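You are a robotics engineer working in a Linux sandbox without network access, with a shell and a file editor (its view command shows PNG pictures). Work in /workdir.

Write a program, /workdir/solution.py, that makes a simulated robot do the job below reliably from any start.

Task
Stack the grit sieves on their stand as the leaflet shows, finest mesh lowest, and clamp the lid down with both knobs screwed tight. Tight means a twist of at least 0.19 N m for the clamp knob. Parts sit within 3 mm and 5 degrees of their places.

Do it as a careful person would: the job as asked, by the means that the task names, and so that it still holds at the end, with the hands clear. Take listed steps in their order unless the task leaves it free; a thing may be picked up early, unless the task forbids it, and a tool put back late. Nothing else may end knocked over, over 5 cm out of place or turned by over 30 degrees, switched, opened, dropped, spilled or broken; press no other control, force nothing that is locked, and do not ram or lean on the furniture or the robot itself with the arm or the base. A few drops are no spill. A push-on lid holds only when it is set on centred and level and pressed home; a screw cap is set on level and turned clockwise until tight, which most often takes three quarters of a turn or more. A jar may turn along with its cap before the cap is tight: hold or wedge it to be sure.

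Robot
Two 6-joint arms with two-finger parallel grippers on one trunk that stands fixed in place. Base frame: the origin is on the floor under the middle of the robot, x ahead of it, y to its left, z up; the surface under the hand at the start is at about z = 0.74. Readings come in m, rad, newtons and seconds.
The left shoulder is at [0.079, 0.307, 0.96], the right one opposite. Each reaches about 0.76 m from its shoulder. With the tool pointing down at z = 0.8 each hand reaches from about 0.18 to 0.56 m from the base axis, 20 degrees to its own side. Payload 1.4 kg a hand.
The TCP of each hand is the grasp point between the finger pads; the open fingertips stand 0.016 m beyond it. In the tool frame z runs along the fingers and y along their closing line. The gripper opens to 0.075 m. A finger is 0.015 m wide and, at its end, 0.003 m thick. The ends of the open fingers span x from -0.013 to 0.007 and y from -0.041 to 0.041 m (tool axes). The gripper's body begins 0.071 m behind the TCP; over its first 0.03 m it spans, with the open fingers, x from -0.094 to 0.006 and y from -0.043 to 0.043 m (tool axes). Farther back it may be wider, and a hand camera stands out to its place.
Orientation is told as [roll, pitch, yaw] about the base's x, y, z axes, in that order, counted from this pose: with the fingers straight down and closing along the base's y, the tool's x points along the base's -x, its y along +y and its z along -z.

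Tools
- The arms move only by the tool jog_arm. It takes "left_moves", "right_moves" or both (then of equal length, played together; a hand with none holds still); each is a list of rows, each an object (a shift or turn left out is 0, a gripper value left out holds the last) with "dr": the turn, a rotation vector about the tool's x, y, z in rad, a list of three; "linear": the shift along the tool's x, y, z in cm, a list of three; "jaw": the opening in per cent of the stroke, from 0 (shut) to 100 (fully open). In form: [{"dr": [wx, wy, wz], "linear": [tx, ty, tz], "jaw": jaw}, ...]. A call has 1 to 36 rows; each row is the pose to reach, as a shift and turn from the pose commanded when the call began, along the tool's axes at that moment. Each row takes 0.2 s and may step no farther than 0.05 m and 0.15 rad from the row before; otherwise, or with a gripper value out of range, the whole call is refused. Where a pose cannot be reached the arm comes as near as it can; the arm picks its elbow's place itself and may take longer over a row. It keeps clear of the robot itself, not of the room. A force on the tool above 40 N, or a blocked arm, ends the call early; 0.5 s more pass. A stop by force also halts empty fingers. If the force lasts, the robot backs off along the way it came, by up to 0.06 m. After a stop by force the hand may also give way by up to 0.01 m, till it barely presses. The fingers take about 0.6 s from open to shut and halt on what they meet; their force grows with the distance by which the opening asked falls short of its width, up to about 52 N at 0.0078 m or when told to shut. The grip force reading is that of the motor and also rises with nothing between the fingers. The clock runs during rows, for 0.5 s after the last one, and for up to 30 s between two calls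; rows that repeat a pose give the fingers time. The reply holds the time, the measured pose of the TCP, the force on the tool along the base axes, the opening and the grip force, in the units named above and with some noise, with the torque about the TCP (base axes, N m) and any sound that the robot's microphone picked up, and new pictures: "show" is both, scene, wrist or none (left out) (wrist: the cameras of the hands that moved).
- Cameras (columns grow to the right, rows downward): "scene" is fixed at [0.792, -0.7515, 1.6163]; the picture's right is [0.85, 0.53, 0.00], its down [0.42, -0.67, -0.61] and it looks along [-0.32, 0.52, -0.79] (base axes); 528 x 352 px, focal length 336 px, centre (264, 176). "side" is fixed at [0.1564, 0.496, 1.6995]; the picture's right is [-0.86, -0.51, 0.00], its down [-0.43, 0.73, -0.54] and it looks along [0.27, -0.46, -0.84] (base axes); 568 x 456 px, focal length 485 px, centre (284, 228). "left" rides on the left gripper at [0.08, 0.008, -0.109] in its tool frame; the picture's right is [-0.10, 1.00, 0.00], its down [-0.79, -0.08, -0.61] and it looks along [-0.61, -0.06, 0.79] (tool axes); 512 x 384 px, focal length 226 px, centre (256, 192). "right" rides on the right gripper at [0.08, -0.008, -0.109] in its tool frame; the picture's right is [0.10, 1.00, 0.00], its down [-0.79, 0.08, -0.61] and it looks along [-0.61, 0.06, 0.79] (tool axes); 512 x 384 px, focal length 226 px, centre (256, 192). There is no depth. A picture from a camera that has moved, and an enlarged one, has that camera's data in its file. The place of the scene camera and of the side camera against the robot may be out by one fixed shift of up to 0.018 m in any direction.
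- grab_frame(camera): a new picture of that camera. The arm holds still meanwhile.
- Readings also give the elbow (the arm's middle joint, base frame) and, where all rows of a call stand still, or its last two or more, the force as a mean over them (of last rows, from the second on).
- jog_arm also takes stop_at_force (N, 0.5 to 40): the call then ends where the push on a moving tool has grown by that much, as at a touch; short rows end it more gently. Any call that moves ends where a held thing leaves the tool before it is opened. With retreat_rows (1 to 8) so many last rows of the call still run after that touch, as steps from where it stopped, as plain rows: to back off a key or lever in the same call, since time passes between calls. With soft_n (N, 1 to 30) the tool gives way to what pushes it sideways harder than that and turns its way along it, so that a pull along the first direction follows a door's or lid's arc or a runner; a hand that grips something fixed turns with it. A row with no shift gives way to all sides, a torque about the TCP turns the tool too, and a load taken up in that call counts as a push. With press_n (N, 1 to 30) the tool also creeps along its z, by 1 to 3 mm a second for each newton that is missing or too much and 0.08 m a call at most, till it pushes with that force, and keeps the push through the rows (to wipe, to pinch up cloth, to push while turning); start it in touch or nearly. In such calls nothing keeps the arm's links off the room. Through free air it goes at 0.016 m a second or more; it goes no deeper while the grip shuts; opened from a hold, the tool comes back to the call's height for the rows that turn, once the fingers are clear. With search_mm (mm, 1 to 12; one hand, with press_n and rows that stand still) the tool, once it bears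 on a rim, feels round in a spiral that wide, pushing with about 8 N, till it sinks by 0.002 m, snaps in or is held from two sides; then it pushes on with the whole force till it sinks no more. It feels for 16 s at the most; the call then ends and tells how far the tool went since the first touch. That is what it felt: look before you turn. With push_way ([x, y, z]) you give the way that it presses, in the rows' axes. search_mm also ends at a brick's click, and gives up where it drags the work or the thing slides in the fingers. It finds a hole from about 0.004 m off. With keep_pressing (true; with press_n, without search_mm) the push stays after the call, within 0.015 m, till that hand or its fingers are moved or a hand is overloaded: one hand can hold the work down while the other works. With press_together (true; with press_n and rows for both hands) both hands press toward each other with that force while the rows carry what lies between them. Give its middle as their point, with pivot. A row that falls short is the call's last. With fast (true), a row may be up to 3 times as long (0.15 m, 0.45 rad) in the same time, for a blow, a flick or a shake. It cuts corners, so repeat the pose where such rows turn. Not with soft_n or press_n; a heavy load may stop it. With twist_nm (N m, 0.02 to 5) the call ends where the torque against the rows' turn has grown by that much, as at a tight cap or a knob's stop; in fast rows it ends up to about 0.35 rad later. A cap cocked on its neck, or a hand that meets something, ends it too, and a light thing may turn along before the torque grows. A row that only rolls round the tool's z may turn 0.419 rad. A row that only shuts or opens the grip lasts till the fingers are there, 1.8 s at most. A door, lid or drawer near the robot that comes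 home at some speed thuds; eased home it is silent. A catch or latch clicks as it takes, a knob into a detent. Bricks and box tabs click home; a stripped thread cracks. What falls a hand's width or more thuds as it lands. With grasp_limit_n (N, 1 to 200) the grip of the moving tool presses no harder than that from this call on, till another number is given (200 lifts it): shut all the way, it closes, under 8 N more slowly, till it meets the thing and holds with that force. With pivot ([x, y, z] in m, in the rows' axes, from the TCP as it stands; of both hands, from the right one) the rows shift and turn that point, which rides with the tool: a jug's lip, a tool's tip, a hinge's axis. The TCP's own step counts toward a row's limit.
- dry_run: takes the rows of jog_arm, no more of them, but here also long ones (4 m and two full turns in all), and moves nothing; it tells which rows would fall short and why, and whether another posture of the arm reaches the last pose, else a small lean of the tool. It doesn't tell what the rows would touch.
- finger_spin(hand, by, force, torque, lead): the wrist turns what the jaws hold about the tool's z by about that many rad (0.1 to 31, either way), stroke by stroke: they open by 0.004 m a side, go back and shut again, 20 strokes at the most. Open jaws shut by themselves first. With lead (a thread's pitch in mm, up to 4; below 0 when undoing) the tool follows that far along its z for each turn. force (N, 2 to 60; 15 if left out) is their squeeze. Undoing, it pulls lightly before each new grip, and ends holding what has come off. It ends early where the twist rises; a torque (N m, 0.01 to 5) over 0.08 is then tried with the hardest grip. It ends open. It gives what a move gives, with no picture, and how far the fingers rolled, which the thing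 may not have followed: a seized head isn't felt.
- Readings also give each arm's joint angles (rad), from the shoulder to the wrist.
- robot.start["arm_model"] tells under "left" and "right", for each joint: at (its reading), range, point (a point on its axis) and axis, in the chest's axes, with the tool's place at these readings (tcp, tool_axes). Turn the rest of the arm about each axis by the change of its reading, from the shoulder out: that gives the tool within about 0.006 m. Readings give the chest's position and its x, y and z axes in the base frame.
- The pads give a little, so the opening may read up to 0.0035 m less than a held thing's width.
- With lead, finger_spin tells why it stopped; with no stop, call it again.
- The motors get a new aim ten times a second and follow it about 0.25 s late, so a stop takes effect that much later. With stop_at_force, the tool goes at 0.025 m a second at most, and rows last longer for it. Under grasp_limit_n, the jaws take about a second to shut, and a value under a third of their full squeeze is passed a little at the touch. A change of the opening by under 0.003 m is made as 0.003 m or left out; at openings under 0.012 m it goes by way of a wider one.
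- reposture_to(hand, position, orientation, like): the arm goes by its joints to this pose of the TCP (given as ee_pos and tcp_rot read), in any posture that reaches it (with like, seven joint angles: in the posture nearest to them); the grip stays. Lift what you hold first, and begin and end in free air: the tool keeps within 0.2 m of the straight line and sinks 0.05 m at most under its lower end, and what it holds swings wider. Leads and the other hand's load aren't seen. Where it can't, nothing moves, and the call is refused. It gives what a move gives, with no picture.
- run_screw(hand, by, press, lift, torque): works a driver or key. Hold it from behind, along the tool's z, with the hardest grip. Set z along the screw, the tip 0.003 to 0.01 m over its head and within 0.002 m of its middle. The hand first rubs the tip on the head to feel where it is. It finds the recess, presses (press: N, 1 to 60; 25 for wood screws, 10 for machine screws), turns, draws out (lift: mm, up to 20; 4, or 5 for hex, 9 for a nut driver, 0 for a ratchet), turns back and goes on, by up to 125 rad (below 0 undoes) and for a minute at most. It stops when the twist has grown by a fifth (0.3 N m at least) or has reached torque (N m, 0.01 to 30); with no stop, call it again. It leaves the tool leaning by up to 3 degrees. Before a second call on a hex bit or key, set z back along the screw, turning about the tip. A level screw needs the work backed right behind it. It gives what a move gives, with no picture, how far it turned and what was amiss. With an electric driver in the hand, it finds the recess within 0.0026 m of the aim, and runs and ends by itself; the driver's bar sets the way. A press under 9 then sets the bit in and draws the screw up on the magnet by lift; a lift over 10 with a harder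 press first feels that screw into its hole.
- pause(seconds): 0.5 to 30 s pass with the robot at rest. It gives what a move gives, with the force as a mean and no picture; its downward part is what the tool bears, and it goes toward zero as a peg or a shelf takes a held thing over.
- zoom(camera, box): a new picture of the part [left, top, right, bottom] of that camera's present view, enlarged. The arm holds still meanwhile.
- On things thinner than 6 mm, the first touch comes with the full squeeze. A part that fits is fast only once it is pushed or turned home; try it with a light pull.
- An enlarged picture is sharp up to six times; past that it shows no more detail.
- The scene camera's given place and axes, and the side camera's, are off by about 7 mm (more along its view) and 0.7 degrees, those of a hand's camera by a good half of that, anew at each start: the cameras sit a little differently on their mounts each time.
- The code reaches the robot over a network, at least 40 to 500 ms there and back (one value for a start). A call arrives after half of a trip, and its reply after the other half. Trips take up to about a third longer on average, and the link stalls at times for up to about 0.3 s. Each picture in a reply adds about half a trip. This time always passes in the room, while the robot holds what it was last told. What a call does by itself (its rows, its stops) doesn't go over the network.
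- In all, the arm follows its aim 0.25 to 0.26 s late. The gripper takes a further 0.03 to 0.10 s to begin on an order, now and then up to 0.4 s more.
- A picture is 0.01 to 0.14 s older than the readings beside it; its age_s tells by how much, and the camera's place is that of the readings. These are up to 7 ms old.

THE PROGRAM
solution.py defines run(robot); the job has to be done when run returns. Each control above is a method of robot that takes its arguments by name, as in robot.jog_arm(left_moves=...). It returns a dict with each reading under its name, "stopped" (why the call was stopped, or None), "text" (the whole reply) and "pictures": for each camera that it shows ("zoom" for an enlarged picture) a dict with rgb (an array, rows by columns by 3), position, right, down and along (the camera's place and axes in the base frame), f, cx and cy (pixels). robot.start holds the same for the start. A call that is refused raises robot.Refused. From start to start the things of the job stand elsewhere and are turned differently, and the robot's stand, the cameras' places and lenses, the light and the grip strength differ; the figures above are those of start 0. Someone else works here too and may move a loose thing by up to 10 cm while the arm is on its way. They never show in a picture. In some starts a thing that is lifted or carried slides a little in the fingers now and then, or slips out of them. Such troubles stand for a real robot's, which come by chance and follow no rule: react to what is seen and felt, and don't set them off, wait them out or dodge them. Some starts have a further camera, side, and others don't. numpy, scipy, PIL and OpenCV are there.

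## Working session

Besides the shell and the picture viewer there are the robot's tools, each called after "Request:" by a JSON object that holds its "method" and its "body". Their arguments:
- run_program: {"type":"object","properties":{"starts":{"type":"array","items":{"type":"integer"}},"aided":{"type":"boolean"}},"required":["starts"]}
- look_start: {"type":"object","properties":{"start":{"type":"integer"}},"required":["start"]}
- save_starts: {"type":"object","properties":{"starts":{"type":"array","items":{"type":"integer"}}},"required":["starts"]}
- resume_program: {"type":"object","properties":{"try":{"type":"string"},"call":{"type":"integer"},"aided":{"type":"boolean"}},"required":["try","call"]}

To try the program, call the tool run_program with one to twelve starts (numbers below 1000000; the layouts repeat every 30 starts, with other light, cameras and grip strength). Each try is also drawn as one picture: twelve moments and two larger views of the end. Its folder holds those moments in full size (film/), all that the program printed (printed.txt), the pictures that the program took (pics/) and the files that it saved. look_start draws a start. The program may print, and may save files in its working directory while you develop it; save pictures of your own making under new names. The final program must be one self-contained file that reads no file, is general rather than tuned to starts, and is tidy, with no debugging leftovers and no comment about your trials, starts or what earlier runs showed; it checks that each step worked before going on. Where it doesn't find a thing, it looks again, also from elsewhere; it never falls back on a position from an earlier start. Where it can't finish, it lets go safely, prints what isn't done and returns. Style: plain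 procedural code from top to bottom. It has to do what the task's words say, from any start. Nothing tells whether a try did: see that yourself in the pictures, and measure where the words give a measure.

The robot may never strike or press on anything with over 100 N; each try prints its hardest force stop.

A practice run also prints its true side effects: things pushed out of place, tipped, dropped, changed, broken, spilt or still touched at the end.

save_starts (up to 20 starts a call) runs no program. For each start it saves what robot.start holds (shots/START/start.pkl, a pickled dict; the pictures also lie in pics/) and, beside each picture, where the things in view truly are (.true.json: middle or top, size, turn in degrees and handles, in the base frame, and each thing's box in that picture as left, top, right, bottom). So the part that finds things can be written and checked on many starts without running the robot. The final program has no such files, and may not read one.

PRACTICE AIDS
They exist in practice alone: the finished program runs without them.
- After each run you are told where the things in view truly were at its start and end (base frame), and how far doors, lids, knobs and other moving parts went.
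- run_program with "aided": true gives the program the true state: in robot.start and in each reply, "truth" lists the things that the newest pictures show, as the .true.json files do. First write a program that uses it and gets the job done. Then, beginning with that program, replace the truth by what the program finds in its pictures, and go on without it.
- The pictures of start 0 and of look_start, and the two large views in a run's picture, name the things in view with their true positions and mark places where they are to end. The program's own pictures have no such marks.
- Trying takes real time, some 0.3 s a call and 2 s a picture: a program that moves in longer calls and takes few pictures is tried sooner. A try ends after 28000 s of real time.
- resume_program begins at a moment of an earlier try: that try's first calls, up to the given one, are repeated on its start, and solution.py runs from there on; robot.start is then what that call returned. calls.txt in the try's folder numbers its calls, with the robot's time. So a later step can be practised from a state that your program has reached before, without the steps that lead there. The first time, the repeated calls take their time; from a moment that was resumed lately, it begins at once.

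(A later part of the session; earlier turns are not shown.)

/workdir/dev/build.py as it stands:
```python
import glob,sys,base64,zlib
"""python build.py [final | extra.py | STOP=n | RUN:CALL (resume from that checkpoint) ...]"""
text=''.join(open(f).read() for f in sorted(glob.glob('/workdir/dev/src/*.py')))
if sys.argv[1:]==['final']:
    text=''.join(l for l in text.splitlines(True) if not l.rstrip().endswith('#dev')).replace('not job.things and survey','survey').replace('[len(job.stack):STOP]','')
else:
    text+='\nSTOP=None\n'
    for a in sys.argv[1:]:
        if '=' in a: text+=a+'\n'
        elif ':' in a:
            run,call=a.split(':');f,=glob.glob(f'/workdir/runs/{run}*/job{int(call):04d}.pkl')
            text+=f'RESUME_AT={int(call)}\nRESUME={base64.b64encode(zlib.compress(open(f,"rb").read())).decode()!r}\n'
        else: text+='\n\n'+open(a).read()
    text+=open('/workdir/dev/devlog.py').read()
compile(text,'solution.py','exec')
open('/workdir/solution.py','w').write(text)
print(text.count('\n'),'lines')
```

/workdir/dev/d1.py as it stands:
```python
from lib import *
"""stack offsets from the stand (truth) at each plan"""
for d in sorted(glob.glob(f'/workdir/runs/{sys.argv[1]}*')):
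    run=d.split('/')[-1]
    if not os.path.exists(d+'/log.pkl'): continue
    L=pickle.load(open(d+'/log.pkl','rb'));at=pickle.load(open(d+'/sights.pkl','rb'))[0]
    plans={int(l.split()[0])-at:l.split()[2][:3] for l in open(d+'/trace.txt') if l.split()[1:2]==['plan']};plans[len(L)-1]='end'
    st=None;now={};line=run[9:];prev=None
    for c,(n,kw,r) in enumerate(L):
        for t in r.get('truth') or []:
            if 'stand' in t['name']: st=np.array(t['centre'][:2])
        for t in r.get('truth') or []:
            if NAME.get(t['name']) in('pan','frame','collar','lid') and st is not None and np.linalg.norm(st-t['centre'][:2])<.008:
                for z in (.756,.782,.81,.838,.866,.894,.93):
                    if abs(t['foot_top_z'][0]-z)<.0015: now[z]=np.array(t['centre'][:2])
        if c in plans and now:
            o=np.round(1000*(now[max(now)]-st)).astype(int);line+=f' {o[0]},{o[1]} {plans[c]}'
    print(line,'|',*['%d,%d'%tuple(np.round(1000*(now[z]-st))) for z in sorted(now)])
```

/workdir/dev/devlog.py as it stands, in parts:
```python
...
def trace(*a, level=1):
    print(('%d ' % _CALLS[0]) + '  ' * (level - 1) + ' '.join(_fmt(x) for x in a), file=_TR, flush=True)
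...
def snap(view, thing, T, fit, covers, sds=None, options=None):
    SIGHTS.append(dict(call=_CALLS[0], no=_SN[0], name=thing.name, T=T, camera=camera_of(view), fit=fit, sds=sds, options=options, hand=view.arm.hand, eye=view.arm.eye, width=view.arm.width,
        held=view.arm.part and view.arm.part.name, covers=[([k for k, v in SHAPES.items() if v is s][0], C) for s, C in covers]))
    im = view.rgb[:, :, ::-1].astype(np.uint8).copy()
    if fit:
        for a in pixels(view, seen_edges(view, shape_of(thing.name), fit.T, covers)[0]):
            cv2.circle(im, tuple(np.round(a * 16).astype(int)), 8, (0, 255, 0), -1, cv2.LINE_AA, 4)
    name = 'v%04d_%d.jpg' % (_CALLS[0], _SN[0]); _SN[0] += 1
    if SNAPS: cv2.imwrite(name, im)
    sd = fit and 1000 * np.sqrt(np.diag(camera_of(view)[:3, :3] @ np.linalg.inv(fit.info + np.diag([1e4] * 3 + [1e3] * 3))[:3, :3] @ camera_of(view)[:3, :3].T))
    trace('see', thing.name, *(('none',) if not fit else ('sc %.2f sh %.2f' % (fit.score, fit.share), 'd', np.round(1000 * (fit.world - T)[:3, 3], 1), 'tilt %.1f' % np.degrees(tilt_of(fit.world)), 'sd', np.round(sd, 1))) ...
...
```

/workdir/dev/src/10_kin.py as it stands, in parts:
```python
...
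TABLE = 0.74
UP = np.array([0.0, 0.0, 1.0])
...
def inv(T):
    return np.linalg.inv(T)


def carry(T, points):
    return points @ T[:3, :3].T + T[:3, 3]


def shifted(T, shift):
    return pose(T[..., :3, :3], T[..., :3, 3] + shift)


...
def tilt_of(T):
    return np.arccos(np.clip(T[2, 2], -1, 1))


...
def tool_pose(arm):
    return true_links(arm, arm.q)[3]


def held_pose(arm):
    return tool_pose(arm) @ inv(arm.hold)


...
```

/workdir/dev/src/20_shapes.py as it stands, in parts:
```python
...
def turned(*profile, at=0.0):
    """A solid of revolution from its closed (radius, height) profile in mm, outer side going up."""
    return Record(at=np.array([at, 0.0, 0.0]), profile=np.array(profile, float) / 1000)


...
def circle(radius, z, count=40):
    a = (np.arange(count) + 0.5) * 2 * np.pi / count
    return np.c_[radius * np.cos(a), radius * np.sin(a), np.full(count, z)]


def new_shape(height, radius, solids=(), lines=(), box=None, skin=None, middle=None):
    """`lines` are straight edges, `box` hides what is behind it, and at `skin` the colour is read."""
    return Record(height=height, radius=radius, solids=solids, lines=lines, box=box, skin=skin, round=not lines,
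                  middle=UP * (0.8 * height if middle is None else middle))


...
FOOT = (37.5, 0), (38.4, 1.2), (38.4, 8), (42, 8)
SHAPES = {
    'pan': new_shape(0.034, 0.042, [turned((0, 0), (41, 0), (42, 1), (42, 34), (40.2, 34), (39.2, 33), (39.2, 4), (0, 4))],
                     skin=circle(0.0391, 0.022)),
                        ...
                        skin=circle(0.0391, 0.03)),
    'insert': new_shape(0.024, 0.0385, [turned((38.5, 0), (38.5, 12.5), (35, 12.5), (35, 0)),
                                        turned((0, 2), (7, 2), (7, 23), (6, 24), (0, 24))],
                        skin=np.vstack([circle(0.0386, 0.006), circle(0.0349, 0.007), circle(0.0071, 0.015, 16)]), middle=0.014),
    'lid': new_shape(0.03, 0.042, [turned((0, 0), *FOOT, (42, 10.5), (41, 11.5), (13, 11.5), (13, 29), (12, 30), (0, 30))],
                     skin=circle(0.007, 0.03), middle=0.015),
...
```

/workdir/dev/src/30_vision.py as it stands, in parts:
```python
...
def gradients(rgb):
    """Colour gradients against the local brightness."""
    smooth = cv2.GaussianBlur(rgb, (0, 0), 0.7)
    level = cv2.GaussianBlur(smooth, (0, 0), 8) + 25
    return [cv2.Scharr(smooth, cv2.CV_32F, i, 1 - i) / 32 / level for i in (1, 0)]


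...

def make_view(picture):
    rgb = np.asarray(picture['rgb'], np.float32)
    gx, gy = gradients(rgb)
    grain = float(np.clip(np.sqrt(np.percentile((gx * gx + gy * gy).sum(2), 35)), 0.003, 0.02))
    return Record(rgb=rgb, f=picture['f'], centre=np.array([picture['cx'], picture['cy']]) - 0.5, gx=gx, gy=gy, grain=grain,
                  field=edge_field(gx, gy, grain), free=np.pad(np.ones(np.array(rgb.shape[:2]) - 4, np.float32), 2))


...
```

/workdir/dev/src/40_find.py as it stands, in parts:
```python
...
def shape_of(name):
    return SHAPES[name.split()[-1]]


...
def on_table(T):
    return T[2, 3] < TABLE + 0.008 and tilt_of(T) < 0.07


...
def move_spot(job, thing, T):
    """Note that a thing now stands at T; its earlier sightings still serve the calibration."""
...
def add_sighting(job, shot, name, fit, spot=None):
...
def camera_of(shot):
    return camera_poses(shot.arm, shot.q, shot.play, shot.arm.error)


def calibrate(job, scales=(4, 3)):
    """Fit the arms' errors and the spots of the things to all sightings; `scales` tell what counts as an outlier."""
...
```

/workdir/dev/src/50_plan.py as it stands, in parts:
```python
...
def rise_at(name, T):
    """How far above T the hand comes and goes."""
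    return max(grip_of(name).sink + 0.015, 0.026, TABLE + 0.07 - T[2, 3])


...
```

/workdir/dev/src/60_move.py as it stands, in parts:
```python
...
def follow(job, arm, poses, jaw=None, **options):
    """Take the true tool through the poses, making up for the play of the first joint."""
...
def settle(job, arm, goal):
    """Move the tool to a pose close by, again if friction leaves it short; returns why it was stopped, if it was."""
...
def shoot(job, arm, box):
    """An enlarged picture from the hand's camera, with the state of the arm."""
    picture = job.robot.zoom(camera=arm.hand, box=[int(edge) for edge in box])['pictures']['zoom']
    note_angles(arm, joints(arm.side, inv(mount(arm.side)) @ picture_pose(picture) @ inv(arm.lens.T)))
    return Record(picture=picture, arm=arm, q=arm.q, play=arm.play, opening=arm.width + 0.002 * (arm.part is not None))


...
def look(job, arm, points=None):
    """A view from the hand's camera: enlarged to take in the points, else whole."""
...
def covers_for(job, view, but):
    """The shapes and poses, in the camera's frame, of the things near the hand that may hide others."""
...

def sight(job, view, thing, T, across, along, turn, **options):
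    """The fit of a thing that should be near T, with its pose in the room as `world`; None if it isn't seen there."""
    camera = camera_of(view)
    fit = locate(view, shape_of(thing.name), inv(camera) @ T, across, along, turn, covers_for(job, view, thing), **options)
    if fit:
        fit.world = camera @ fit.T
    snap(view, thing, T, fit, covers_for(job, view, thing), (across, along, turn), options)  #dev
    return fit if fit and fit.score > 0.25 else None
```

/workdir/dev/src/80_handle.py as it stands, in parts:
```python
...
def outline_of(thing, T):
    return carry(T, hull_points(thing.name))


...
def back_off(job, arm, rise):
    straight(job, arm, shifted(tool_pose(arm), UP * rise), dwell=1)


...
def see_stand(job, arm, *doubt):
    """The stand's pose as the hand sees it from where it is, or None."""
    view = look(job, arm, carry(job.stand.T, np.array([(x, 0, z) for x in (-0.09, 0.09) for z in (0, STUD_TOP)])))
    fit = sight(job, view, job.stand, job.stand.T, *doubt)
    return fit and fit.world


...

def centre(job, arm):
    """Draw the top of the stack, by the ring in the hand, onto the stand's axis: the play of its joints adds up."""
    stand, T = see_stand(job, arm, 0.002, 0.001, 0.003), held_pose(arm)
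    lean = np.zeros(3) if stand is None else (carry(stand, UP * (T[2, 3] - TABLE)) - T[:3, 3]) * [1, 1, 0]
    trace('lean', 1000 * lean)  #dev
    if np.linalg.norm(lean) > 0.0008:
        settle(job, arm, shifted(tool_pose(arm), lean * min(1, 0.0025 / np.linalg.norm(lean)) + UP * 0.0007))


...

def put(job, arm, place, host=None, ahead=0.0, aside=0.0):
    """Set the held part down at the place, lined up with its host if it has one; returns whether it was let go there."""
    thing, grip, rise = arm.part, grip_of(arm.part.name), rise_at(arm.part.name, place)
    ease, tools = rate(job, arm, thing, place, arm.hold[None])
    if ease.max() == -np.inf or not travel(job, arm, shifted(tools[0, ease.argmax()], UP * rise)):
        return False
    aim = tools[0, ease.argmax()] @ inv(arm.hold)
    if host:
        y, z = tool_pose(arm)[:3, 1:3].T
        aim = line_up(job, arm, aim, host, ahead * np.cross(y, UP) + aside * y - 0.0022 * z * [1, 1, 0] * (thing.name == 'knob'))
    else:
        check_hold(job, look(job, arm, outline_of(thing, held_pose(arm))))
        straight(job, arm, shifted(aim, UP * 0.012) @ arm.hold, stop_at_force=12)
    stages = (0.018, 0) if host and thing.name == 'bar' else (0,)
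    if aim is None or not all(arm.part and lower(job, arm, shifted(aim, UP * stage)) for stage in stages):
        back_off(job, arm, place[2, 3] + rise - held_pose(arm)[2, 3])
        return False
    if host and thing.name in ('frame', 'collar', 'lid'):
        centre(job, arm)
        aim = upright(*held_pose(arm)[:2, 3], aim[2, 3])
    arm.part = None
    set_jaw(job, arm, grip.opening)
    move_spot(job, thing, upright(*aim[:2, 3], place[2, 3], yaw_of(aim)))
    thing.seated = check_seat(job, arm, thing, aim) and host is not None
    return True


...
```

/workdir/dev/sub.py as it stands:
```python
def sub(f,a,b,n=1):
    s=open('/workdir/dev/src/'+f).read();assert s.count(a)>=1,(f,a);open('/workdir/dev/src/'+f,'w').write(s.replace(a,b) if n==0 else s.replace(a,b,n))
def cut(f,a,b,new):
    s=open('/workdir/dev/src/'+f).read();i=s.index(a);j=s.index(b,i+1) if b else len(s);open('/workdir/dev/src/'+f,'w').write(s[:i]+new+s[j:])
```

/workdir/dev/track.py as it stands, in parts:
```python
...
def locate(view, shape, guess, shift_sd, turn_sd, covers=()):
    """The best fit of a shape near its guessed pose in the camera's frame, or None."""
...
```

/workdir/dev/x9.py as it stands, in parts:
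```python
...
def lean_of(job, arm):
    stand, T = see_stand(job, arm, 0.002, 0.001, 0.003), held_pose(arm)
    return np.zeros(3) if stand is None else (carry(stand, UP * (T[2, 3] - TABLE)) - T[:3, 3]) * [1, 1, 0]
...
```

Request:
{"method": "resume_program", "body": {"try": "029_start28", "call": 324, "aided": true}}

```text
start 28: the program ran to its end; ended at 858 s after 145 calls; force stops 0; side effects: none; picture: runs/030_start28/film.png
truly, at the start (base frame, m): sieve stand middle [0.516, -0.098, 0.863], turned -89.0 degrees; catch pan middle [0.42, 0.075, 0.757], turned -97.0 degrees; sieve frame middle [0.577, 0.068, 0.758], turned 4.0 degrees; red mesh insert middle [0.451, -0.286, 0.752], turned -68.0 degrees; sieve frame middle [0.618, 0.199, 0.758], turned -67.0 degrees; yellow mesh insert middle [0.342, -0.425, 0.752], turned -150.0 degrees; sieve frame middle [0.457, 0.378, 0.758], turned -161.0 degrees; green mesh insert middle [0.464, -0.565, 0.752], turned 108.0 degrees; sieve frame middle [0.301, 0.125, 0.758], turned -100.0 degrees; blue mesh insert middle [0.627, -0.356, 0.752], turned 29.0 degrees; filling collar middle [0.472, 0.241, 0.762], turned -1.0 degrees; sieve lid middle [0.638, -0.583, 0.755], turned 82.0 degrees; clamp bar middle [0.327, -0.104, 0.746], turned 58.0 degrees; clamp knob middle [0.324, -0.243, 0.747], turned 41.0 degrees; clamp knob middle [0.314, -0.323, 0.747], turned 3.0 degrees; small blue echeveria middle [0.386, 0.771, 0.77], turned -90.0 degrees
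truly, at the end (base frame, m): sieve stand middle [0.516, -0.098, 0.863], turned -89.0 degrees; catch pan middle [0.517, -0.098, 0.773], turned -111.0 degrees; sieve frame middle [0.518, -0.098, 0.8], turned 16.0 degrees; red mesh insert middle [0.517, -0.099, 0.802], turned -58.0 degrees; sieve frame middle [0.516, -0.099, 0.856], turned -113.0 degrees; yellow mesh insert middle [0.516, -0.099, 0.83], turned -113.0 degrees; sieve frame middle [0.515, -0.099, 0.884], turned 140.0 degrees; green mesh insert middle [0.516, -0.1, 0.858], turned 177.0 degrees; sieve frame middle [0.517, -0.099, 0.828], turned -111.0 degrees; blue mesh insert middle [0.516, -0.099, 0.886], turned 55.0 degrees; filling collar middle [0.515, -0.1, 0.916], turned -27.0 degrees; sieve lid middle [0.515, -0.099, 0.945], turned 135.0 degrees; clamp bar middle [0.327, -0.104, 0.746], turned 58.0 degrees; clamp knob middle [0.324, -0.243, 0.747], turned 41.0 degrees; clamp knob middle [0.314, -0.323, 0.747], turned 3.0 degrees
start 0,-1 1,-1 [1,-1] 1,0 [0,0] 1,1 [0,1] 1,0 [2,1] 0,0 0,0
bowed  0,-1 1,-1 [1,-1] 0,0 [-1,0] 0,1 [0,2] -1,1 [0,1] -1,2 -3,2 [-0.7 -0.7 -0.1]
    () 0,-1 1,-1 [1,-1] 0,0 [-1,0] 0,1 [0,2] -1,1 [0,1] -1,1 -1,0 lean [1.6 0.2]
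bowed  0,-1 1,-1 [1,-2] 0,0 [-1,-1] 0,-1 [-1,-1] -1,-2 [0,-2] -1,-3 -1,-5 [ 0.  -0.4 -0.2]
    () 0,-1 1,-1 [1,-2] 0,0 [-1,-1] 0,-1 [-1,-1] -1,-2 [0,-2] 0,-2 0,-1 lean [0.2 1.2]
bowed  1,-1 2,-1 [3,-1] 1,0 [0,-1] 1,-1 [1,0] 2,-1 [3,-1] 3,-1 4,0 [-0.1  0.3 -1.2]
    () 1,-1 2,-1 [3,-1] 1,0 [-1,-1] 1,-1 [1,0] 2,-1 [3,-1] 1,-1 1,0 lean [-0.5  0.3]
bowed  1,-1 2,-1 [3,-1] 0,0 [-1,0] 0,0 [-1,0] -1,0 [0,0] -2,1 -3,2 [ 0.4 -0.6 -1.8]
    (2.5, 2.5) 1,-1 2,-1 [3,-1] 1,0 [-1,-1] 0,0 [-1,0] 1,0 [2,0] 1,-1 0,0 lean [-0.3  0.2]
bowed  1,-1 2,-1 [3,-1] 0,-1 [-1,-1] 0,-2 [-1,-1] 0,-3 [1,-3] 0,-4 0,-5 [ 0.3 -0.4 -0.3]
    (2.5, 2.5) 0,-1 2,-1 [3,-1] 0,-1 [-1,-1] 0,-2 [-1,-1] -1,-2 [0,-2] -1,-1 0,-1 lean [0.2 1. ]
bowed  1,-1 2,-1 [3,-1] 1,-1 [0,-1] 2,-1 [1,0] 2,0 [3,0] 3,0 5,1 [-0.1 -1.  -0.5]
    (2.5, 2.5) 1,-1 2,-1 [3,-1] 1,-1 [0,-1] 2,-1 [1,0] 1,-1 [2,0] 1,-1 1,0 lean [-0.6 -0.3]
bowed  1,-1 2,-1 [3,-1] 0,-1 [-1,-1] 1,0 [0,0] 0,0 [1,0] -1,1 -3,2 [ 0.  -0.2 -1.2]
    (3.5, 3.5, 2, 0) 1,-1 2,-1 [3,-1] 1,-1 [-1,-1] 0,0 [-1,1] -1,0 [0,0] -1,1 0,-1 lean [0.8 0.5]
bowed  1,-1 2,-1 [3,-1] 1,-1 [-1,-1] 0,-1 [-1,0] -1,-2 [0,-2] -1,-3 -1,-5 [0.8 0.4 0.2]
    (3.5, 3.5, 2, 0) 1,-1 2,-1 [3,-1] 1,-1 [-1,-1] 0,-1 [-1,0] 0,-1 [1,-1] 0,-1 1,-2 lean [-1.   1.9]
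bowed  1,-1 2,-1 [3,-1] 1,-1 [0,-1] 1,0 [1,0] 2,0 [3,0] 4,0 5,0 [-1.3 -1.7 -0.9]
    (3.5, 3.5, 2, 0) 1,-1 2,-1 [3,-1] 1,-1 [0,-1] 0,0 [0,1] 1,1 [2,1] 1,0 0,0 lean [ 0.6 -0.2]
bowed  1,-1 2,-1 [3,-1] 1,-1 [0,-1] 0,0 [0,1] 0,1 [1,1] -1,2 -3,2 [ 0.1  0.1 -1.3]
    (4, 0) 1,-1 2,0 [3,-1] 1,0 [0,-1] 0,0 [0,-1] 0,1 [0,1] 0,2 0,0 lean [ 0.4 -0.6]
bowed  1,-1 2,-1 [3,-1] 0,-1 [-1,-1] -1,-1 [0,-2] -1,-2 [0,-2] -1,-3 -1,-5 [-0.5  0.3  0.6]
    (4, 0) 1,0 2,-1 [1,0] 1,-1 [0,-1] 0,-2 [0,-2] 0,-3 [1,-2] 1,-2 0,-2 lean [-0.6  1.7]
bowed  1,0 2,0 [2,-1] 1,-1 [1,-1] 0,-1 [1,-2] 1,-1 [2,-1] 3,-1 4,1 [ 0.1  0.1 -0.6]
    (4, 0) 1,0 2,0 [1,-1] 1,-1 [0,-1] 0,-1 [0,-2] -1,-1 [0,-1] -1,-2 -1,-1 lean [0.7 0.7]
The sieves are stacked and clamped.
```

```bash
cd /workdir/dev; grep zoom ../runs/028_start28/calls.txt | sed -n '119p;120p;130p;131p'; for r in 021 026 024; do python d1.py $r | grep ' bar ' | sed 's/^\([0-9]*\) .* col/\1/'; done; printf 'def run(robot):\n    robot.pause(seconds=0.5)\n' > ../solution.py
```

```text
296 567.9 s zoom
302 576.6 s zoom
330 625.9 s zoom
335 632.9 s zoom
31 -1,0 lid 0,0 bar 0,0 kno 0,0 kno 0,0 tig 0,0 tig 0,0 end | 0,0 0,0 1,0 0,0 -1,1 -1,0 0,0
33 -1,0 lid 0,0 bar 0,0 kno 0,0 kno 0,0 kno 0,0 tig 0,0 tig 0,0 end | 0,1 0,0 0,-1 1,0 0,0 0,0 0,0
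34 2,1 lid 0,0 bar 0,0 kno 0,0 kno 0,0 tig 0,0 tig 0,0 end | 1,0 1,-1 1,-1 1,0 1,1 1,0 0,0
36 0,0 lid 1,0 bar 1,0 kno 1,0 kno 1,0 tig 1,0 tig 1,0 end | 1,-1 1,-1 0,-1 1,-1 0,0 0,0 1,0
40 1,1 lid 1,-1 bar 1,-1 kno 0,-1 kno 0,-1 tig 0,-1 tig 0,-1 end | 0,1 0,0 0,1 0,1 1,0 1,-1 0,-1
42 1,-1 lid 0,-1 bar 0,-1 kno 0,-1 kno 0,-1 tig 0,0 tig -1,0 end | 1,-1 2,-1 2,-1 1,0 1,0 0,0 -1,0
43 -1,0 lid 0,-1 bar 0,-1 kno 0,-1 kno 0,-1 kno 0,-1 tig 0,-1 tig 0,-1 end | 0,0 0,0 0,0 0,0 0,0 0,0 0,-1
44 -1,0 lid -1,0 bar -1,0 kno -1,0 kno -1,0 tig 0,-1 tig 0,-1 end | 0,0 0,1 0,2 0,1 -1,0 -1,-1 0,-1
45 1,0 lid 0,0 bar 0,0 bar -3,0 end | 0,0 1,0 1,1 0,0 -1,1 -2,1 -3,0
47 1,1 lid 1,1 bar 1,1 kno 1,1 kno 1,1 tig 1,1 tig 0,1 end | 0,1 0,1 1,0 0,0 1,1 0,1 0,1
48 2,0 lid 0,0 bar 0,0 bar 0,0 kno 0,0 kno 0,0 kno 0,0 tig 0,0 tig 0,0 end | 1,0 1,0 1,0 0,0 1,0 1,0 0,0
122 0,0 lid 0,-1 bar 0,-1 bar -1,0 bar -1,0 bar -1,0 bar -1,0 kno -1,0 kno -1,0 tig -1,0 tig -1,0 end | 0,0 0,-1 0,0 1,0 0,0 0,0 -1,0
127 2,0 lid 2,0 lid 0,-1 bar 0,-1 bar 0,-1 kno 0,-1 kno 0,-1 kno 0,-1 tig 0,-1 tig 1,-1 end | 1,-1 2,-1 1,0 2,-1 2,-1 1,-1 1,-1
129 1,0 lid 0,0 bar 0,0 bar 0,0 kno 0,0 kno 0,0 kno 0,0 tig 0,0 tig 0,0 end | 0,-1 0,0 0,0 0,1 0,1 0,1 0,0
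138 0,2 lid 0,1 bar 0,1 bar 0,1 bar 0,1 bar 0,1 bar 0,1 bar 0,1 bar 0,1 kno 0,1 kno 0,1 kno 0,1 tig 0,0 tig 0,0 end | 1,0 1,1 1,1 2,1 1,1 0,1 0,0
139 0,0 lid 0,0 bar 0,0 kno 0,0 kno 0,0 tig 0,0 tig 0,0 end | 1,0 1,0 1,0 1,0 1,0 0,0 0,0
121 -1,1 lid 0,-1 bar 0,-1 kno 0,-1 kno 0,-1 tig 0,-1 tig 0,-1 end | 0,-1 -1,0 0,0 -1,0 -2,0 -1,-1 0,-1
```

Request:
{"method": "resume_program", "body": {"try": "028_start28", "call": 335}}

```text
start 28: the program ran to its end; ended at 634 s after 1 calls; force stops 0; side effects: none; picture: runs/031_start28/film.png
truly, at the start (base frame, m): sieve stand middle [0.516, -0.098, 0.863], turned -89.0 degrees; catch pan middle [0.42, 0.075, 0.757], turned -97.0 degrees; sieve frame middle [0.577, 0.068, 0.758], turned 4.0 degrees; red mesh insert middle [0.451, -0.286, 0.752], turned -68.0 degrees; sieve frame middle [0.618, 0.199, 0.758], turned -67.0 degrees; yellow mesh insert middle [0.342, -0.425, 0.752], turned -150.0 degrees; sieve frame middle [0.457, 0.378, 0.758], turned -161.0 degrees; green mesh insert middle [0.464, -0.565, 0.752], turned 108.0 degrees; sieve frame middle [0.301, 0.125, 0.758], turned -100.0 degrees; blue mesh insert middle [0.627, -0.356, 0.752], turned 29.0 degrees; filling collar middle [0.472, 0.241, 0.762], turned -1.0 degrees; sieve lid middle [0.638, -0.583, 0.755], turned 82.0 degrees; clamp bar middle [0.327, -0.104, 0.746], turned 58.0 degrees; clamp knob middle [0.324, -0.243, 0.747], turned 41.0 degrees; clamp knob middle [0.314, -0.323, 0.747], turned 3.0 degrees; small blue echeveria middle [0.386, 0.771, 0.77], turned -90.0 degrees
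truly, at the end (base frame, m): sieve stand middle [0.516, -0.098, 0.863], turned -89.0 degrees; catch pan middle [0.517, -0.099, 0.773], turned -120.0 degrees; sieve frame middle [0.517, -0.099, 0.8], turned 10.0 degrees; red mesh insert middle [0.517, -0.098, 0.802], turned -61.0 degrees; sieve frame middle [0.52, -0.099, 0.856], turned -115.0 degrees; yellow mesh insert middle [0.519, -0.1, 0.83], turned -118.0 degrees; sieve frame middle [0.519, -0.099, 0.884], turned 142.0 degrees; green mesh insert middle [0.52, -0.099, 0.858], turned 155.0 degrees; sieve frame middle [0.518, -0.099, 0.828], turned -98.0 degrees; blue mesh insert middle [0.52, -0.099, 0.886], turned 51.0 degrees; filling collar middle [0.518, -0.099, 0.916], turned -24.0 degrees; sieve lid middle [0.517, -0.099, 0.945], turned 134.0 degrees; clamp bar middle [0.327, -0.104, 0.746], turned 58.0 degrees; clamp knob middle [0.324, -0.243, 0.747], turned 41.0 degrees; clamp knob middle [0.314, -0.323, 0.747], turned 3.0 degrees; leaflet middle [0.811, -0.059, 0.873], turned -95.0 degrees
```

```bash
cd /workdir/dev; cat > /tmp/ed.py <<'E'
import sys; sys.path.insert(0,'/workdir/dev')
from sub import *
cut('80_handle.py','def centre(job, arm):','def put(job, arm, place','''def lean_of(job, arm, limit):
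    """The level shift, no longer than `limit`, that takes the held part onto the stand's axis; zero if that isn't seen."""
    stand, T = see_stand(job, arm, 0.002, 0.001, 0.003), held_pose(arm)
    lean = np.zeros(3) if stand is None else (carry(stand, UP * (T[2, 3] - TABLE)) - T[:3, 3]) * [1, 1, 0]
    trace('lean', 1000 * lean)  #dev
    return lean * limit / max(np.linalg.norm(lean), limit)


def centre(job, arm):
    """Draw the top of the stack, by the part in the hand, onto the stand's axis: the play of its joints adds up.

    The lid first goes round the axis in a shrinking spiral, which takes the rings below it along.
    """
    level, is_lid = shifted(tool_pose(arm), UP * 0.0007), arm.part.name == 'lid'
    if is_lid:
        goal, spiral = shifted(level, lean_of(job, arm, 0.005)), np.tile(circle(0.0035, 0, 12), (3, 1))
        follow(job, arm, [shifted(goal, step * min(size, 1)) for step, size in zip(spiral, np.linspace(1.5, 0, len(spiral)))])
    for _ in range(4 if is_lid else 1):
        lean = lean_of(job, arm, 0.002)
        if not arm.part or np.linalg.norm(lean) < 0.0008:
            break
        settle(job, arm, shifted(level, (tool_pose(arm) - level)[:3, 3] * [1, 1, 0] + lean))


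def is_at(fit, aim):
    return (fit is not None and np.linalg.norm((fit.world - aim)[:2, 3]) < 0.006 and tilt_of(fit.world) < 0.055
            and fit.world[2, 3] < aim[2, 3] + 0.0035)


def check_seat(job, arm, thing, aim):
    """Look at a part that was let go, from higher up if in doubt, and note where it is; returns whether it is at `aim`.

    The ring of an insert blends into its mirror image in the frame, so its peg may vouch for it.
    """
    sunk, fit = 'insert' in thing.name and not on_table(aim), None
    for rise in (rise_at(thing.name, aim), 0.04):
        back_off(job, arm, rise)
        view = look(job, arm, outline_of(thing, aim))
        fit = max(filter(None, [fit, sight(job, view, thing, aim, 0.003, 0.003, 0.04)]),
                  key=lambda fit: fit.score + 0.05 * is_at(fit, aim), default=None)
        sure = fit is not None and fit.score > 0.4
        if sure and is_at(fit, aim):
            break
        peg = sight(job, view, thing, aim, 0.003, 0.002, 0.01, SHAPES['peg']) if sunk and not sure else None
        if is_at(peg, aim) and peg.score > 0.38:
            return True
    if not fit:
        thing.lost = True
    elif not is_at(fit, aim):
        trace('NOT SEATED')  #dev
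        move_spot(job, thing, fit.world)
    elif not sunk:
        add_sighting(job, fit.view, thing.name, fit, thing)
        calibrate(job)
    return is_at(fit, aim)


''')
sub('60_move.py','''def sight(job, view, thing, T, across, along, turn, **options):
    """The fit of a thing that should be near T, with its pose in the room as `world`; None if it isn't seen there."""
    camera = camera_of(view)
    fit = locate(view, shape_of(thing.name), inv(camera) @ T, across, along, turn, covers_for(job, view, thing), **options)
    if fit:
        fit.world = camera @ fit.T
''','''def sight(job, view, thing, T, across, along, turn, piece=None, **options):
    """The fit of a thing, or a piece of it, that should be near T, with its pose in the room as `world`; None if unseen."""
    camera, shape = camera_of(view), piece or shape_of(thing.name)
    fit = locate(view, shape, inv(camera) @ T, across, along, turn, covers_for(job, view, thing), **options)
    if fit:
        fit.world, fit.view = camera @ fit.T, view
''')
sub('20_shapes.py','''SHAPES = {
''','''PEG = turned((0, 2), (7, 2), (7, 23), (6, 24), (0, 24))
SHAPES = {
''')
sub('20_shapes.py','''(35, 12.5), (35, 0)),
                                        turned((0, 2), (7, 2), (7, 23), (6, 24), (0, 24))],''','''(35, 12.5), (35, 0)), PEG],''')
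sub('20_shapes.py','''    'lid': new_shape''','''    'peg': new_shape(0.024, 0.007, [PEG]),
    'lid': new_shape''')
E
python /tmp/ed.py; grep -n "def add_sighting" -A14 src/40_find.py; grep -n "def shifted" -A5 src/10_kin.py; grep -n "Record" src/10_kin.py | head -4; grep -n "grain" src/*.py | cut -c1-170; sed -i 's/fit=fit, sds=sds/fit=fit and Record(**{k: v for k, v in vars(fit).items() if k != "view"}), sds=sds/' devlog.py; grep -c 'k != "view"' devlog.py
```

```text
151:def add_sighting(job, shot, name, fit, spot=None):
152-    shape = shape_of(name)
153-    ray = carry(fit.T, shape.middle)
154-    doubt = inv(fit.info / 1.5 ** 2 + np.diag([0.02 ** -2] * 3 + [0.3 ** -2] * 3)) + np.diag([0.0005 ** 2] * 3 + [0.012 ** 2] * 3)
155-    doubt[:3, :3] += np.outer(ray, ray) * (0.5 * np.linalg.norm(ray) / fit.f / shape.radius) ** 2
156-    doubt *= 100 if name == 'leaflet' else 1
157-    job.sightings.append(Record(arm=shot.arm, q=shot.q, play=shot.play, name=name, T=fit.T, score=fit.score * fit.share,
158-                                spot=spot, weight=np.linalg.cholesky(inv(doubt)).T))
159-
160-
161-def camera_of(shot):
162-    return camera_poses(shot.arm, shot.q, shot.play, shot.arm.error)
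163-
164-
165-def calibrate(job, scales=(4, 3)):
57:def shifted(T, shift):
58-    return pose(T[..., :3, :3], T[..., :3, 3] + shift)
59-
60-
61-def nudged(T, step, pivot):
62-    """T turned by step[3:] about the pivot and shifted by step[:3]."""
10:from types import SimpleNamespace as Record
180:    lens = Record(T=inv(tool) @ picture_pose(picture), f=picture['f'], centre=np.array([picture['cx'], picture['cy']]),
182:    return Record(hand=hand, side=side, q=joints(side, inv(mount(side)) @ tool), error=USUAL_ERROR, play=0.0,
src/30_vision.py:74:def edge_field(gx, gy, grain):
src/30_vision.py:81:    return (np.dstack([xx - yy, 2 * xy]) * (crest / (size + (5 * grain) ** 2))[..., None]).astype(np.float32)
src/30_vision.py:87:    grain = float(np.clip(np.sqrt(np.percentile((gx * gx + gy * gy).sum(2), 35)), 0.003, 0.02))
src/30_vision.py:88:    return Record(rgb=rgb, f=picture['f'], centre=np.array([picture['cx'], picture['cy']]) - 0.5, gx=gx, gy=gy, grain=grain,
src/30_vision.py:89:                  field=edge_field(gx, gy, grain), free=np.pad(np.ones(np.array(rgb.shape[:2]) - 4, np.float32), 2))
src/30_vision.py:150:    strength = ((b > a) & (b >= c)) * power ** 2 / (power ** 2 + (2.5 * view.grain) ** 2)
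src/40_find.py:58:    field = edge_field(*gradients(rgb), view.grain) * ndimage.binary_erosion(valid, iterations=3)[..., None]
1
```

```bash
cd /workdir/dev; cat > /tmp/ed.py <<'E'
import sys; sys.path.insert(0,'/workdir/dev')
from sub import *
sub('30_vision.py','''def make_view(picture):
''','''def grain_of(gx, gy):
    return float(np.clip(np.sqrt(np.percentile((gx * gx + gy * gy).sum(2), 35)), 0.003, 0.02))


def make_view(picture):
''')
sub('30_vision.py','''    grain = float(np.clip(np.sqrt(np.percentile((gx * gx + gy * gy).sum(2), 35)), 0.003, 0.02))
''','''    grain = grain_of(gx, gy)
''')
sub('60_move.py','''    """An enlarged picture from the hand's camera, with the state of the arm."""
    picture = job.robot.zoom(camera=arm.hand, box=[int(edge) for edge in box])['pictures']['zoom']
''','''    """An enlarged picture from the hand's camera, the mean of up to three if they are grainy, with the state of the arm."""
    takes = []
    for _ in range(3):
        picture = dict(job.robot.zoom(camera=arm.hand, box=[int(edge) for edge in box])['pictures']['zoom'])
        takes.append(picture['rgb'])
        picture['rgb'] = np.mean(takes, 0).round().astype(np.uint8)
        if grain_of(*gradients(np.float32(picture['rgb']))) < 0.014:
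            break
''')
E
python /tmp/ed.py; python build.py final && python lint.py; python build.py STOP=11 029_start24:246
```

```text
1698 lines
unused top set()
jog undefined {'refusal'}
run undefined {'error'}
longest [(132, 1126), (133, 471), (134, 469), (134, 1212), (134, 1239), (135, 1419), (135, 1583), (136, 1192)]
[]
1786 lines
```

Request:
{"method": "resume_program", "body": {"try": "029_start24", "call": 246, "aided": true}}

```text
start 24: the program ran to its end; ended at 678 s after 82 calls; force stops 0; side effects: none; picture: runs/032_start24/film.png
truly, at the start (base frame, m): sieve stand middle [0.457, 0.158, 0.863], turned -90.0 degrees; catch pan middle [0.296, 0.306, 0.757], turned -114.0 degrees; sieve frame middle [0.543, 0.324, 0.758], turned 0.0 degrees; red mesh insert middle [0.546, -0.006, 0.752], turned 0.0 degrees; sieve frame middle [0.532, 0.432, 0.758], turned 81.0 degrees; yellow mesh insert middle [0.396, -0.049, 0.752], turned -35.0 degrees; sieve frame middle [0.575, 0.539, 0.758], turned -4.0 degrees; green mesh insert middle [0.258, -0.082, 0.752], turned -18.0 degrees; sieve frame middle [0.397, 0.442, 0.758], turned -106.0 degrees; blue mesh insert middle [0.543, -0.18, 0.752], turned 168.0 degrees; filling collar middle [0.386, 0.571, 0.762], turned 30.0 degrees; sieve lid middle [0.35, -0.231, 0.755], turned 161.0 degrees; clamp bar middle [0.286, 0.138, 0.746], turned 46.0 degrees; clamp knob middle [0.251, -0.368, 0.747], turned 168.0 degrees; clamp knob middle [0.328, -0.39, 0.747], turned 27.0 degrees
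truly, at the end (base frame, m): sieve stand middle [0.457, 0.158, 0.863], turned -90.0 degrees; catch pan middle [0.458, 0.158, 0.773], turned 151.0 degrees; sieve frame middle [0.458, 0.159, 0.8], turned -51.0 degrees; red mesh insert middle [0.458, 0.158, 0.802], turned -8.0 degrees; sieve frame middle [0.457, 0.159, 0.828], turned -20.0 degrees; yellow mesh insert middle [0.457, 0.159, 0.83], turned 2.0 degrees; sieve frame middle [0.457, 0.158, 0.884], turned -89.0 degrees; green mesh insert middle [0.457, 0.158, 0.858], turned 34.0 degrees; sieve frame middle [0.457, 0.159, 0.856], turned 161.0 degrees; blue mesh insert middle [0.457, 0.157, 0.886], turned -162.0 degrees; filling collar middle [0.457, 0.158, 0.916], turned -57.0 degrees; sieve lid middle [0.457, 0.158, 0.945], turned -154.0 degrees; clamp bar middle [0.286, 0.138, 0.746], turned 46.0 degrees; clamp knob middle [0.251, -0.368, 0.747], turned 168.0 degrees; clamp knob middle [0.328, -0.39, 0.747], turned 27.0 degrees
The sieves are stacked and clamped.
```

```bash
cd /workdir/dev; grep -E "see|lean|plan" ../runs/032_start24/trace.txt | awk '!s[$1 $3]++ || /insert/' | cut -c1-100 | uniq -w 40; tail -16 ../runs/032_start24/trace.txt | cut -c1-120
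```

```text
246 plan blue insert right stops 0 ease 0.828 0.677 pitch 45.0 off [-0.008 0] to [0.458 0.152 0.874]
252   see blue insert sc 0.64 sh 0.99 d [-0.2 -1.9 3.2] tilt 0.2 sd [0.1 0 0.1] v0252_0.jpg
255   see blue insert sc 0.60 sh 1.00 d [-0.6 0.4 1.9] tilt 0.2 sd [0.1 0 0] v0255_1.jpg
261   see blue insert sc 0.54 sh 0.87 d [1.2 0.2 -0.6] tilt 0.5 sd [0.1 0 0] v0261_2.jpg
264   see blue insert sc 0.47 sh 0.86 d [0.3 0.1 -0.2] tilt 0.3 sd [0.1 0.1 0.1] v0264_4.jpg
264   see frame sc 0.41 sh 0.65 d [-1.5 1.2 -0.4] tilt 0.2 sd [0.1 0.1 0.1] v0264_6.jpg
268   see blue insert sc 0.49 sh 0.87 d [-0.3 -0.2 0.1] tilt 0.4 sd [0.1 0.1 0] v0268_7.jpg
268   see frame sc 0.50 sh 0.56 d [-0.9 0.6 0.7] tilt 0.3 sd [0.1 0.1 0.1] v0268_9.jpg
272   see blue insert sc 0.46 sh 0.87 d [0 -0 -0] tilt 0.3 sd [0.1 0.1 0] v0272_10.jpg
272   see frame sc 0.45 sh 0.67 d [-0.9 0.7 0.2] tilt 0.3 sd [0.1 0.1 0.1] v0272_12.jpg
277   see blue insert sc 0.31 sh 0.45 d [-1.4 -0.1 1.1] tilt 1.6 sd [0.4 0.2 0.2] v0277_13.jpg
277   see blue insert sc 0.57 sh 0.79 d [-0.1 0.8 0.1] tilt 0.5 sd [0.5 0.2 0.2] v0277_14.jpg
277 plan collar left stops 0 ease 0.946 0.926 pitch 15.0 off [-0.005 0.041] to [0.458 0.152 0.894]
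281   see collar sc 0.63 sh 1.00 d [0.9 -0.2 -1.7] tilt 0.2 sd [0.1 0 0.1] v0281_15.jpg
283   see collar sc 0.63 sh 0.94 d [-0.7 1.2 -1.4] tilt 0.1 sd [0.1 0 0.1] v0283_16.jpg
288   see collar sc 0.65 sh 0.80 d [-1.1 -0.5 -1.6] tilt 0.7 sd [0.1 0 0.1] v0288_17.jpg
290   see collar sc 0.56 sh 0.80 d [-0.1 -0.1 0] tilt 0.2 sd [0.1 0.1 0.1] v0290_19.jpg
290   see frame sc 0.58 sh 0.49 d [-0.4 0.4 -1.0] tilt 0.2 sd [0.1 0.1 0.2] v0290_21.jpg
292   see collar sc 0.55 sh 0.80 d [-0 0 0] tilt 0.4 sd [0 0.1 0.1] v0292_22.jpg
292   see frame sc 0.51 sh 0.35 d [-0.4 0.6 -1.2] tilt 0.2 sd [0.1 0.1 0.2] v0292_24.jpg
294   see collar sc 0.55 sh 0.77 d [-0.1 0.4 0.3] tilt 0.3 sd [0 0.1 0.1] v0294_25.jpg
295   see stand sc 0.49 sh 0.60 d [-0.1 -0.5 -0.6] tilt 0.0 sd [0.1 0.1 0.2] v0295_27.jpg
295 lean [-1.0 -0.117 -0]
301   see collar sc 0.57 sh 0.91 d [0.1 -0.2 0.7] tilt 0.0 sd [0 0.1 0.1] v0301_28.jpg
301 plan lid left stops 0 ease 0.859 0.859 pitch 40.0 off [-0.008 0] to [0.457 0.152 0.93]
304   see lid sc 0.75 sh 1.00 d [0.3 0.6 1.0] tilt 0.1 sd [0.1 0.1 0.1] v0304_29.jpg
306   see lid sc 0.67 sh 1.00 d [-1.5 -0.3 0.6] tilt 0.1 sd [0.1 0.1 0.1] v0306_30.jpg
311   see lid sc 0.62 sh 0.89 d [0.9 0.1 -0.7] tilt 0.7 sd [0.1 0.1 0] v0311_31.jpg
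313   see lid sc 0.62 sh 0.89 d [0 -0 -0] tilt 0.5 sd [0.1 0.1 0.1] v0313_33.jpg
313   see collar sc 0.60 sh 0.60 d [0.2 0.7 1.4] tilt 0.1 sd [0.1 0 0.1] v0313_35.jpg
315   see lid sc 0.60 sh 0.90 d [-0.1 0 -0] tilt 0.3 sd [0.1 0 0.1] v0315_36.jpg
315   see collar sc 0.68 sh 0.44 d [0.2 1.0 1.6] tilt 0.1 sd [0.1 0 0.1] v0315_38.jpg
317   see lid sc 0.70 sh 0.70 d [-0.1 0 0] tilt 0.2 sd [0.1 0 0] v0317_39.jpg
318   see stand sc 0.39 sh 0.33 d [-0.5 0.3 1.1] tilt 0.2 sd [0.4 0.2 0.1] v0318_41.jpg
318 lean [-0.222 0.615 0]
320   see stand sc 0.37 sh 0.32 d [-0.6 -0.4 1.1] tilt 0.2 sd [0.4 0.2 0.1] v0320_42.jpg
320 lean [-0.68 -0.605 0]
324   see stand sc 0.38 sh 0.33 d [-0.5 -0.1 1.1] tilt 0.1 sd [0.4 0.2 0.1] v0324_43.jpg
324 lean [0.295 -0.051 0]
327   see lid sc 0.74 sh 0.83 d [-0.2 -0.4 -0.1] tilt 0.1 sd [0.1 0 0.1] v0327_44.jpg
317 down [-0 -0.3 -0.3] tilt 0.191
318   see stand sc 0.39 sh 0.33 d [-0.5 0.3 1.1] tilt 0.2 sd [0.4 0.2 0.1] v0318_41.jpg
318 lean [-0.222 0.615 0]
319   jog l 36 None  err [0.2 -0.1 -0.9] F [-0.6 -0.4 -0.8] M [-0.04 -0.02 0.02] w 24.8 
320   see stand sc 0.37 sh 0.32 d [-0.6 -0.4 1.1] tilt 0.2 sd [0.4 0.2 0.1] v0320_42.jpg
320 lean [-0.68 -0.605 0]
321   jog l 4 None  err [-0.2 0.6 0.9] F [-0.2 -0.6 -1.5] M [0 0 0.02] w 24.8 
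322   jog l 4 None  err [-0.5 -0.2 -0.5] F [-0.3 0.4 0] M [-0.01 0.01 0] w 24.8 
323   jog l 4 None  err [-0.1 0.3 -0.7] F [-0.8 -0.9 -0.2] M [-0.05 0.04 0.02] w 24.8 
324   see stand sc 0.38 sh 0.33 d [-0.5 -0.1 1.1] tilt 0.1 sd [0.4 0.2 0.1] v0324_43.jpg
324 lean [0.295 -0.051 0]
325   jog l 4 0.04  err [0 0.1 -0.1] F [-0.2 -0.4 -0.4] M [-0.02 0.03 0.03] w 39.6 
326   jog l 4 None  err [2.3 -0.5 0.1] F [0.3 0.9 -0.2] M [-0.04 0.01 -0.04] w 39.6 
327   see lid sc 0.74 sh 0.83 d [-0.2 -0.4 -0.1] tilt 0.1 sd [0.1 0 0.1] v0327_44.jpg
328   jog l 21 None  err [0.4 0.8 -0.3] F [0.4 0.4 0.5] M [0 0.02 0.03] w 39.6 
328 real time 722.8 cpu 14.7
```

```bash
cd /workdir/dev; cp -r src src_bak8; python build.py
```

```text
1783 lines
```

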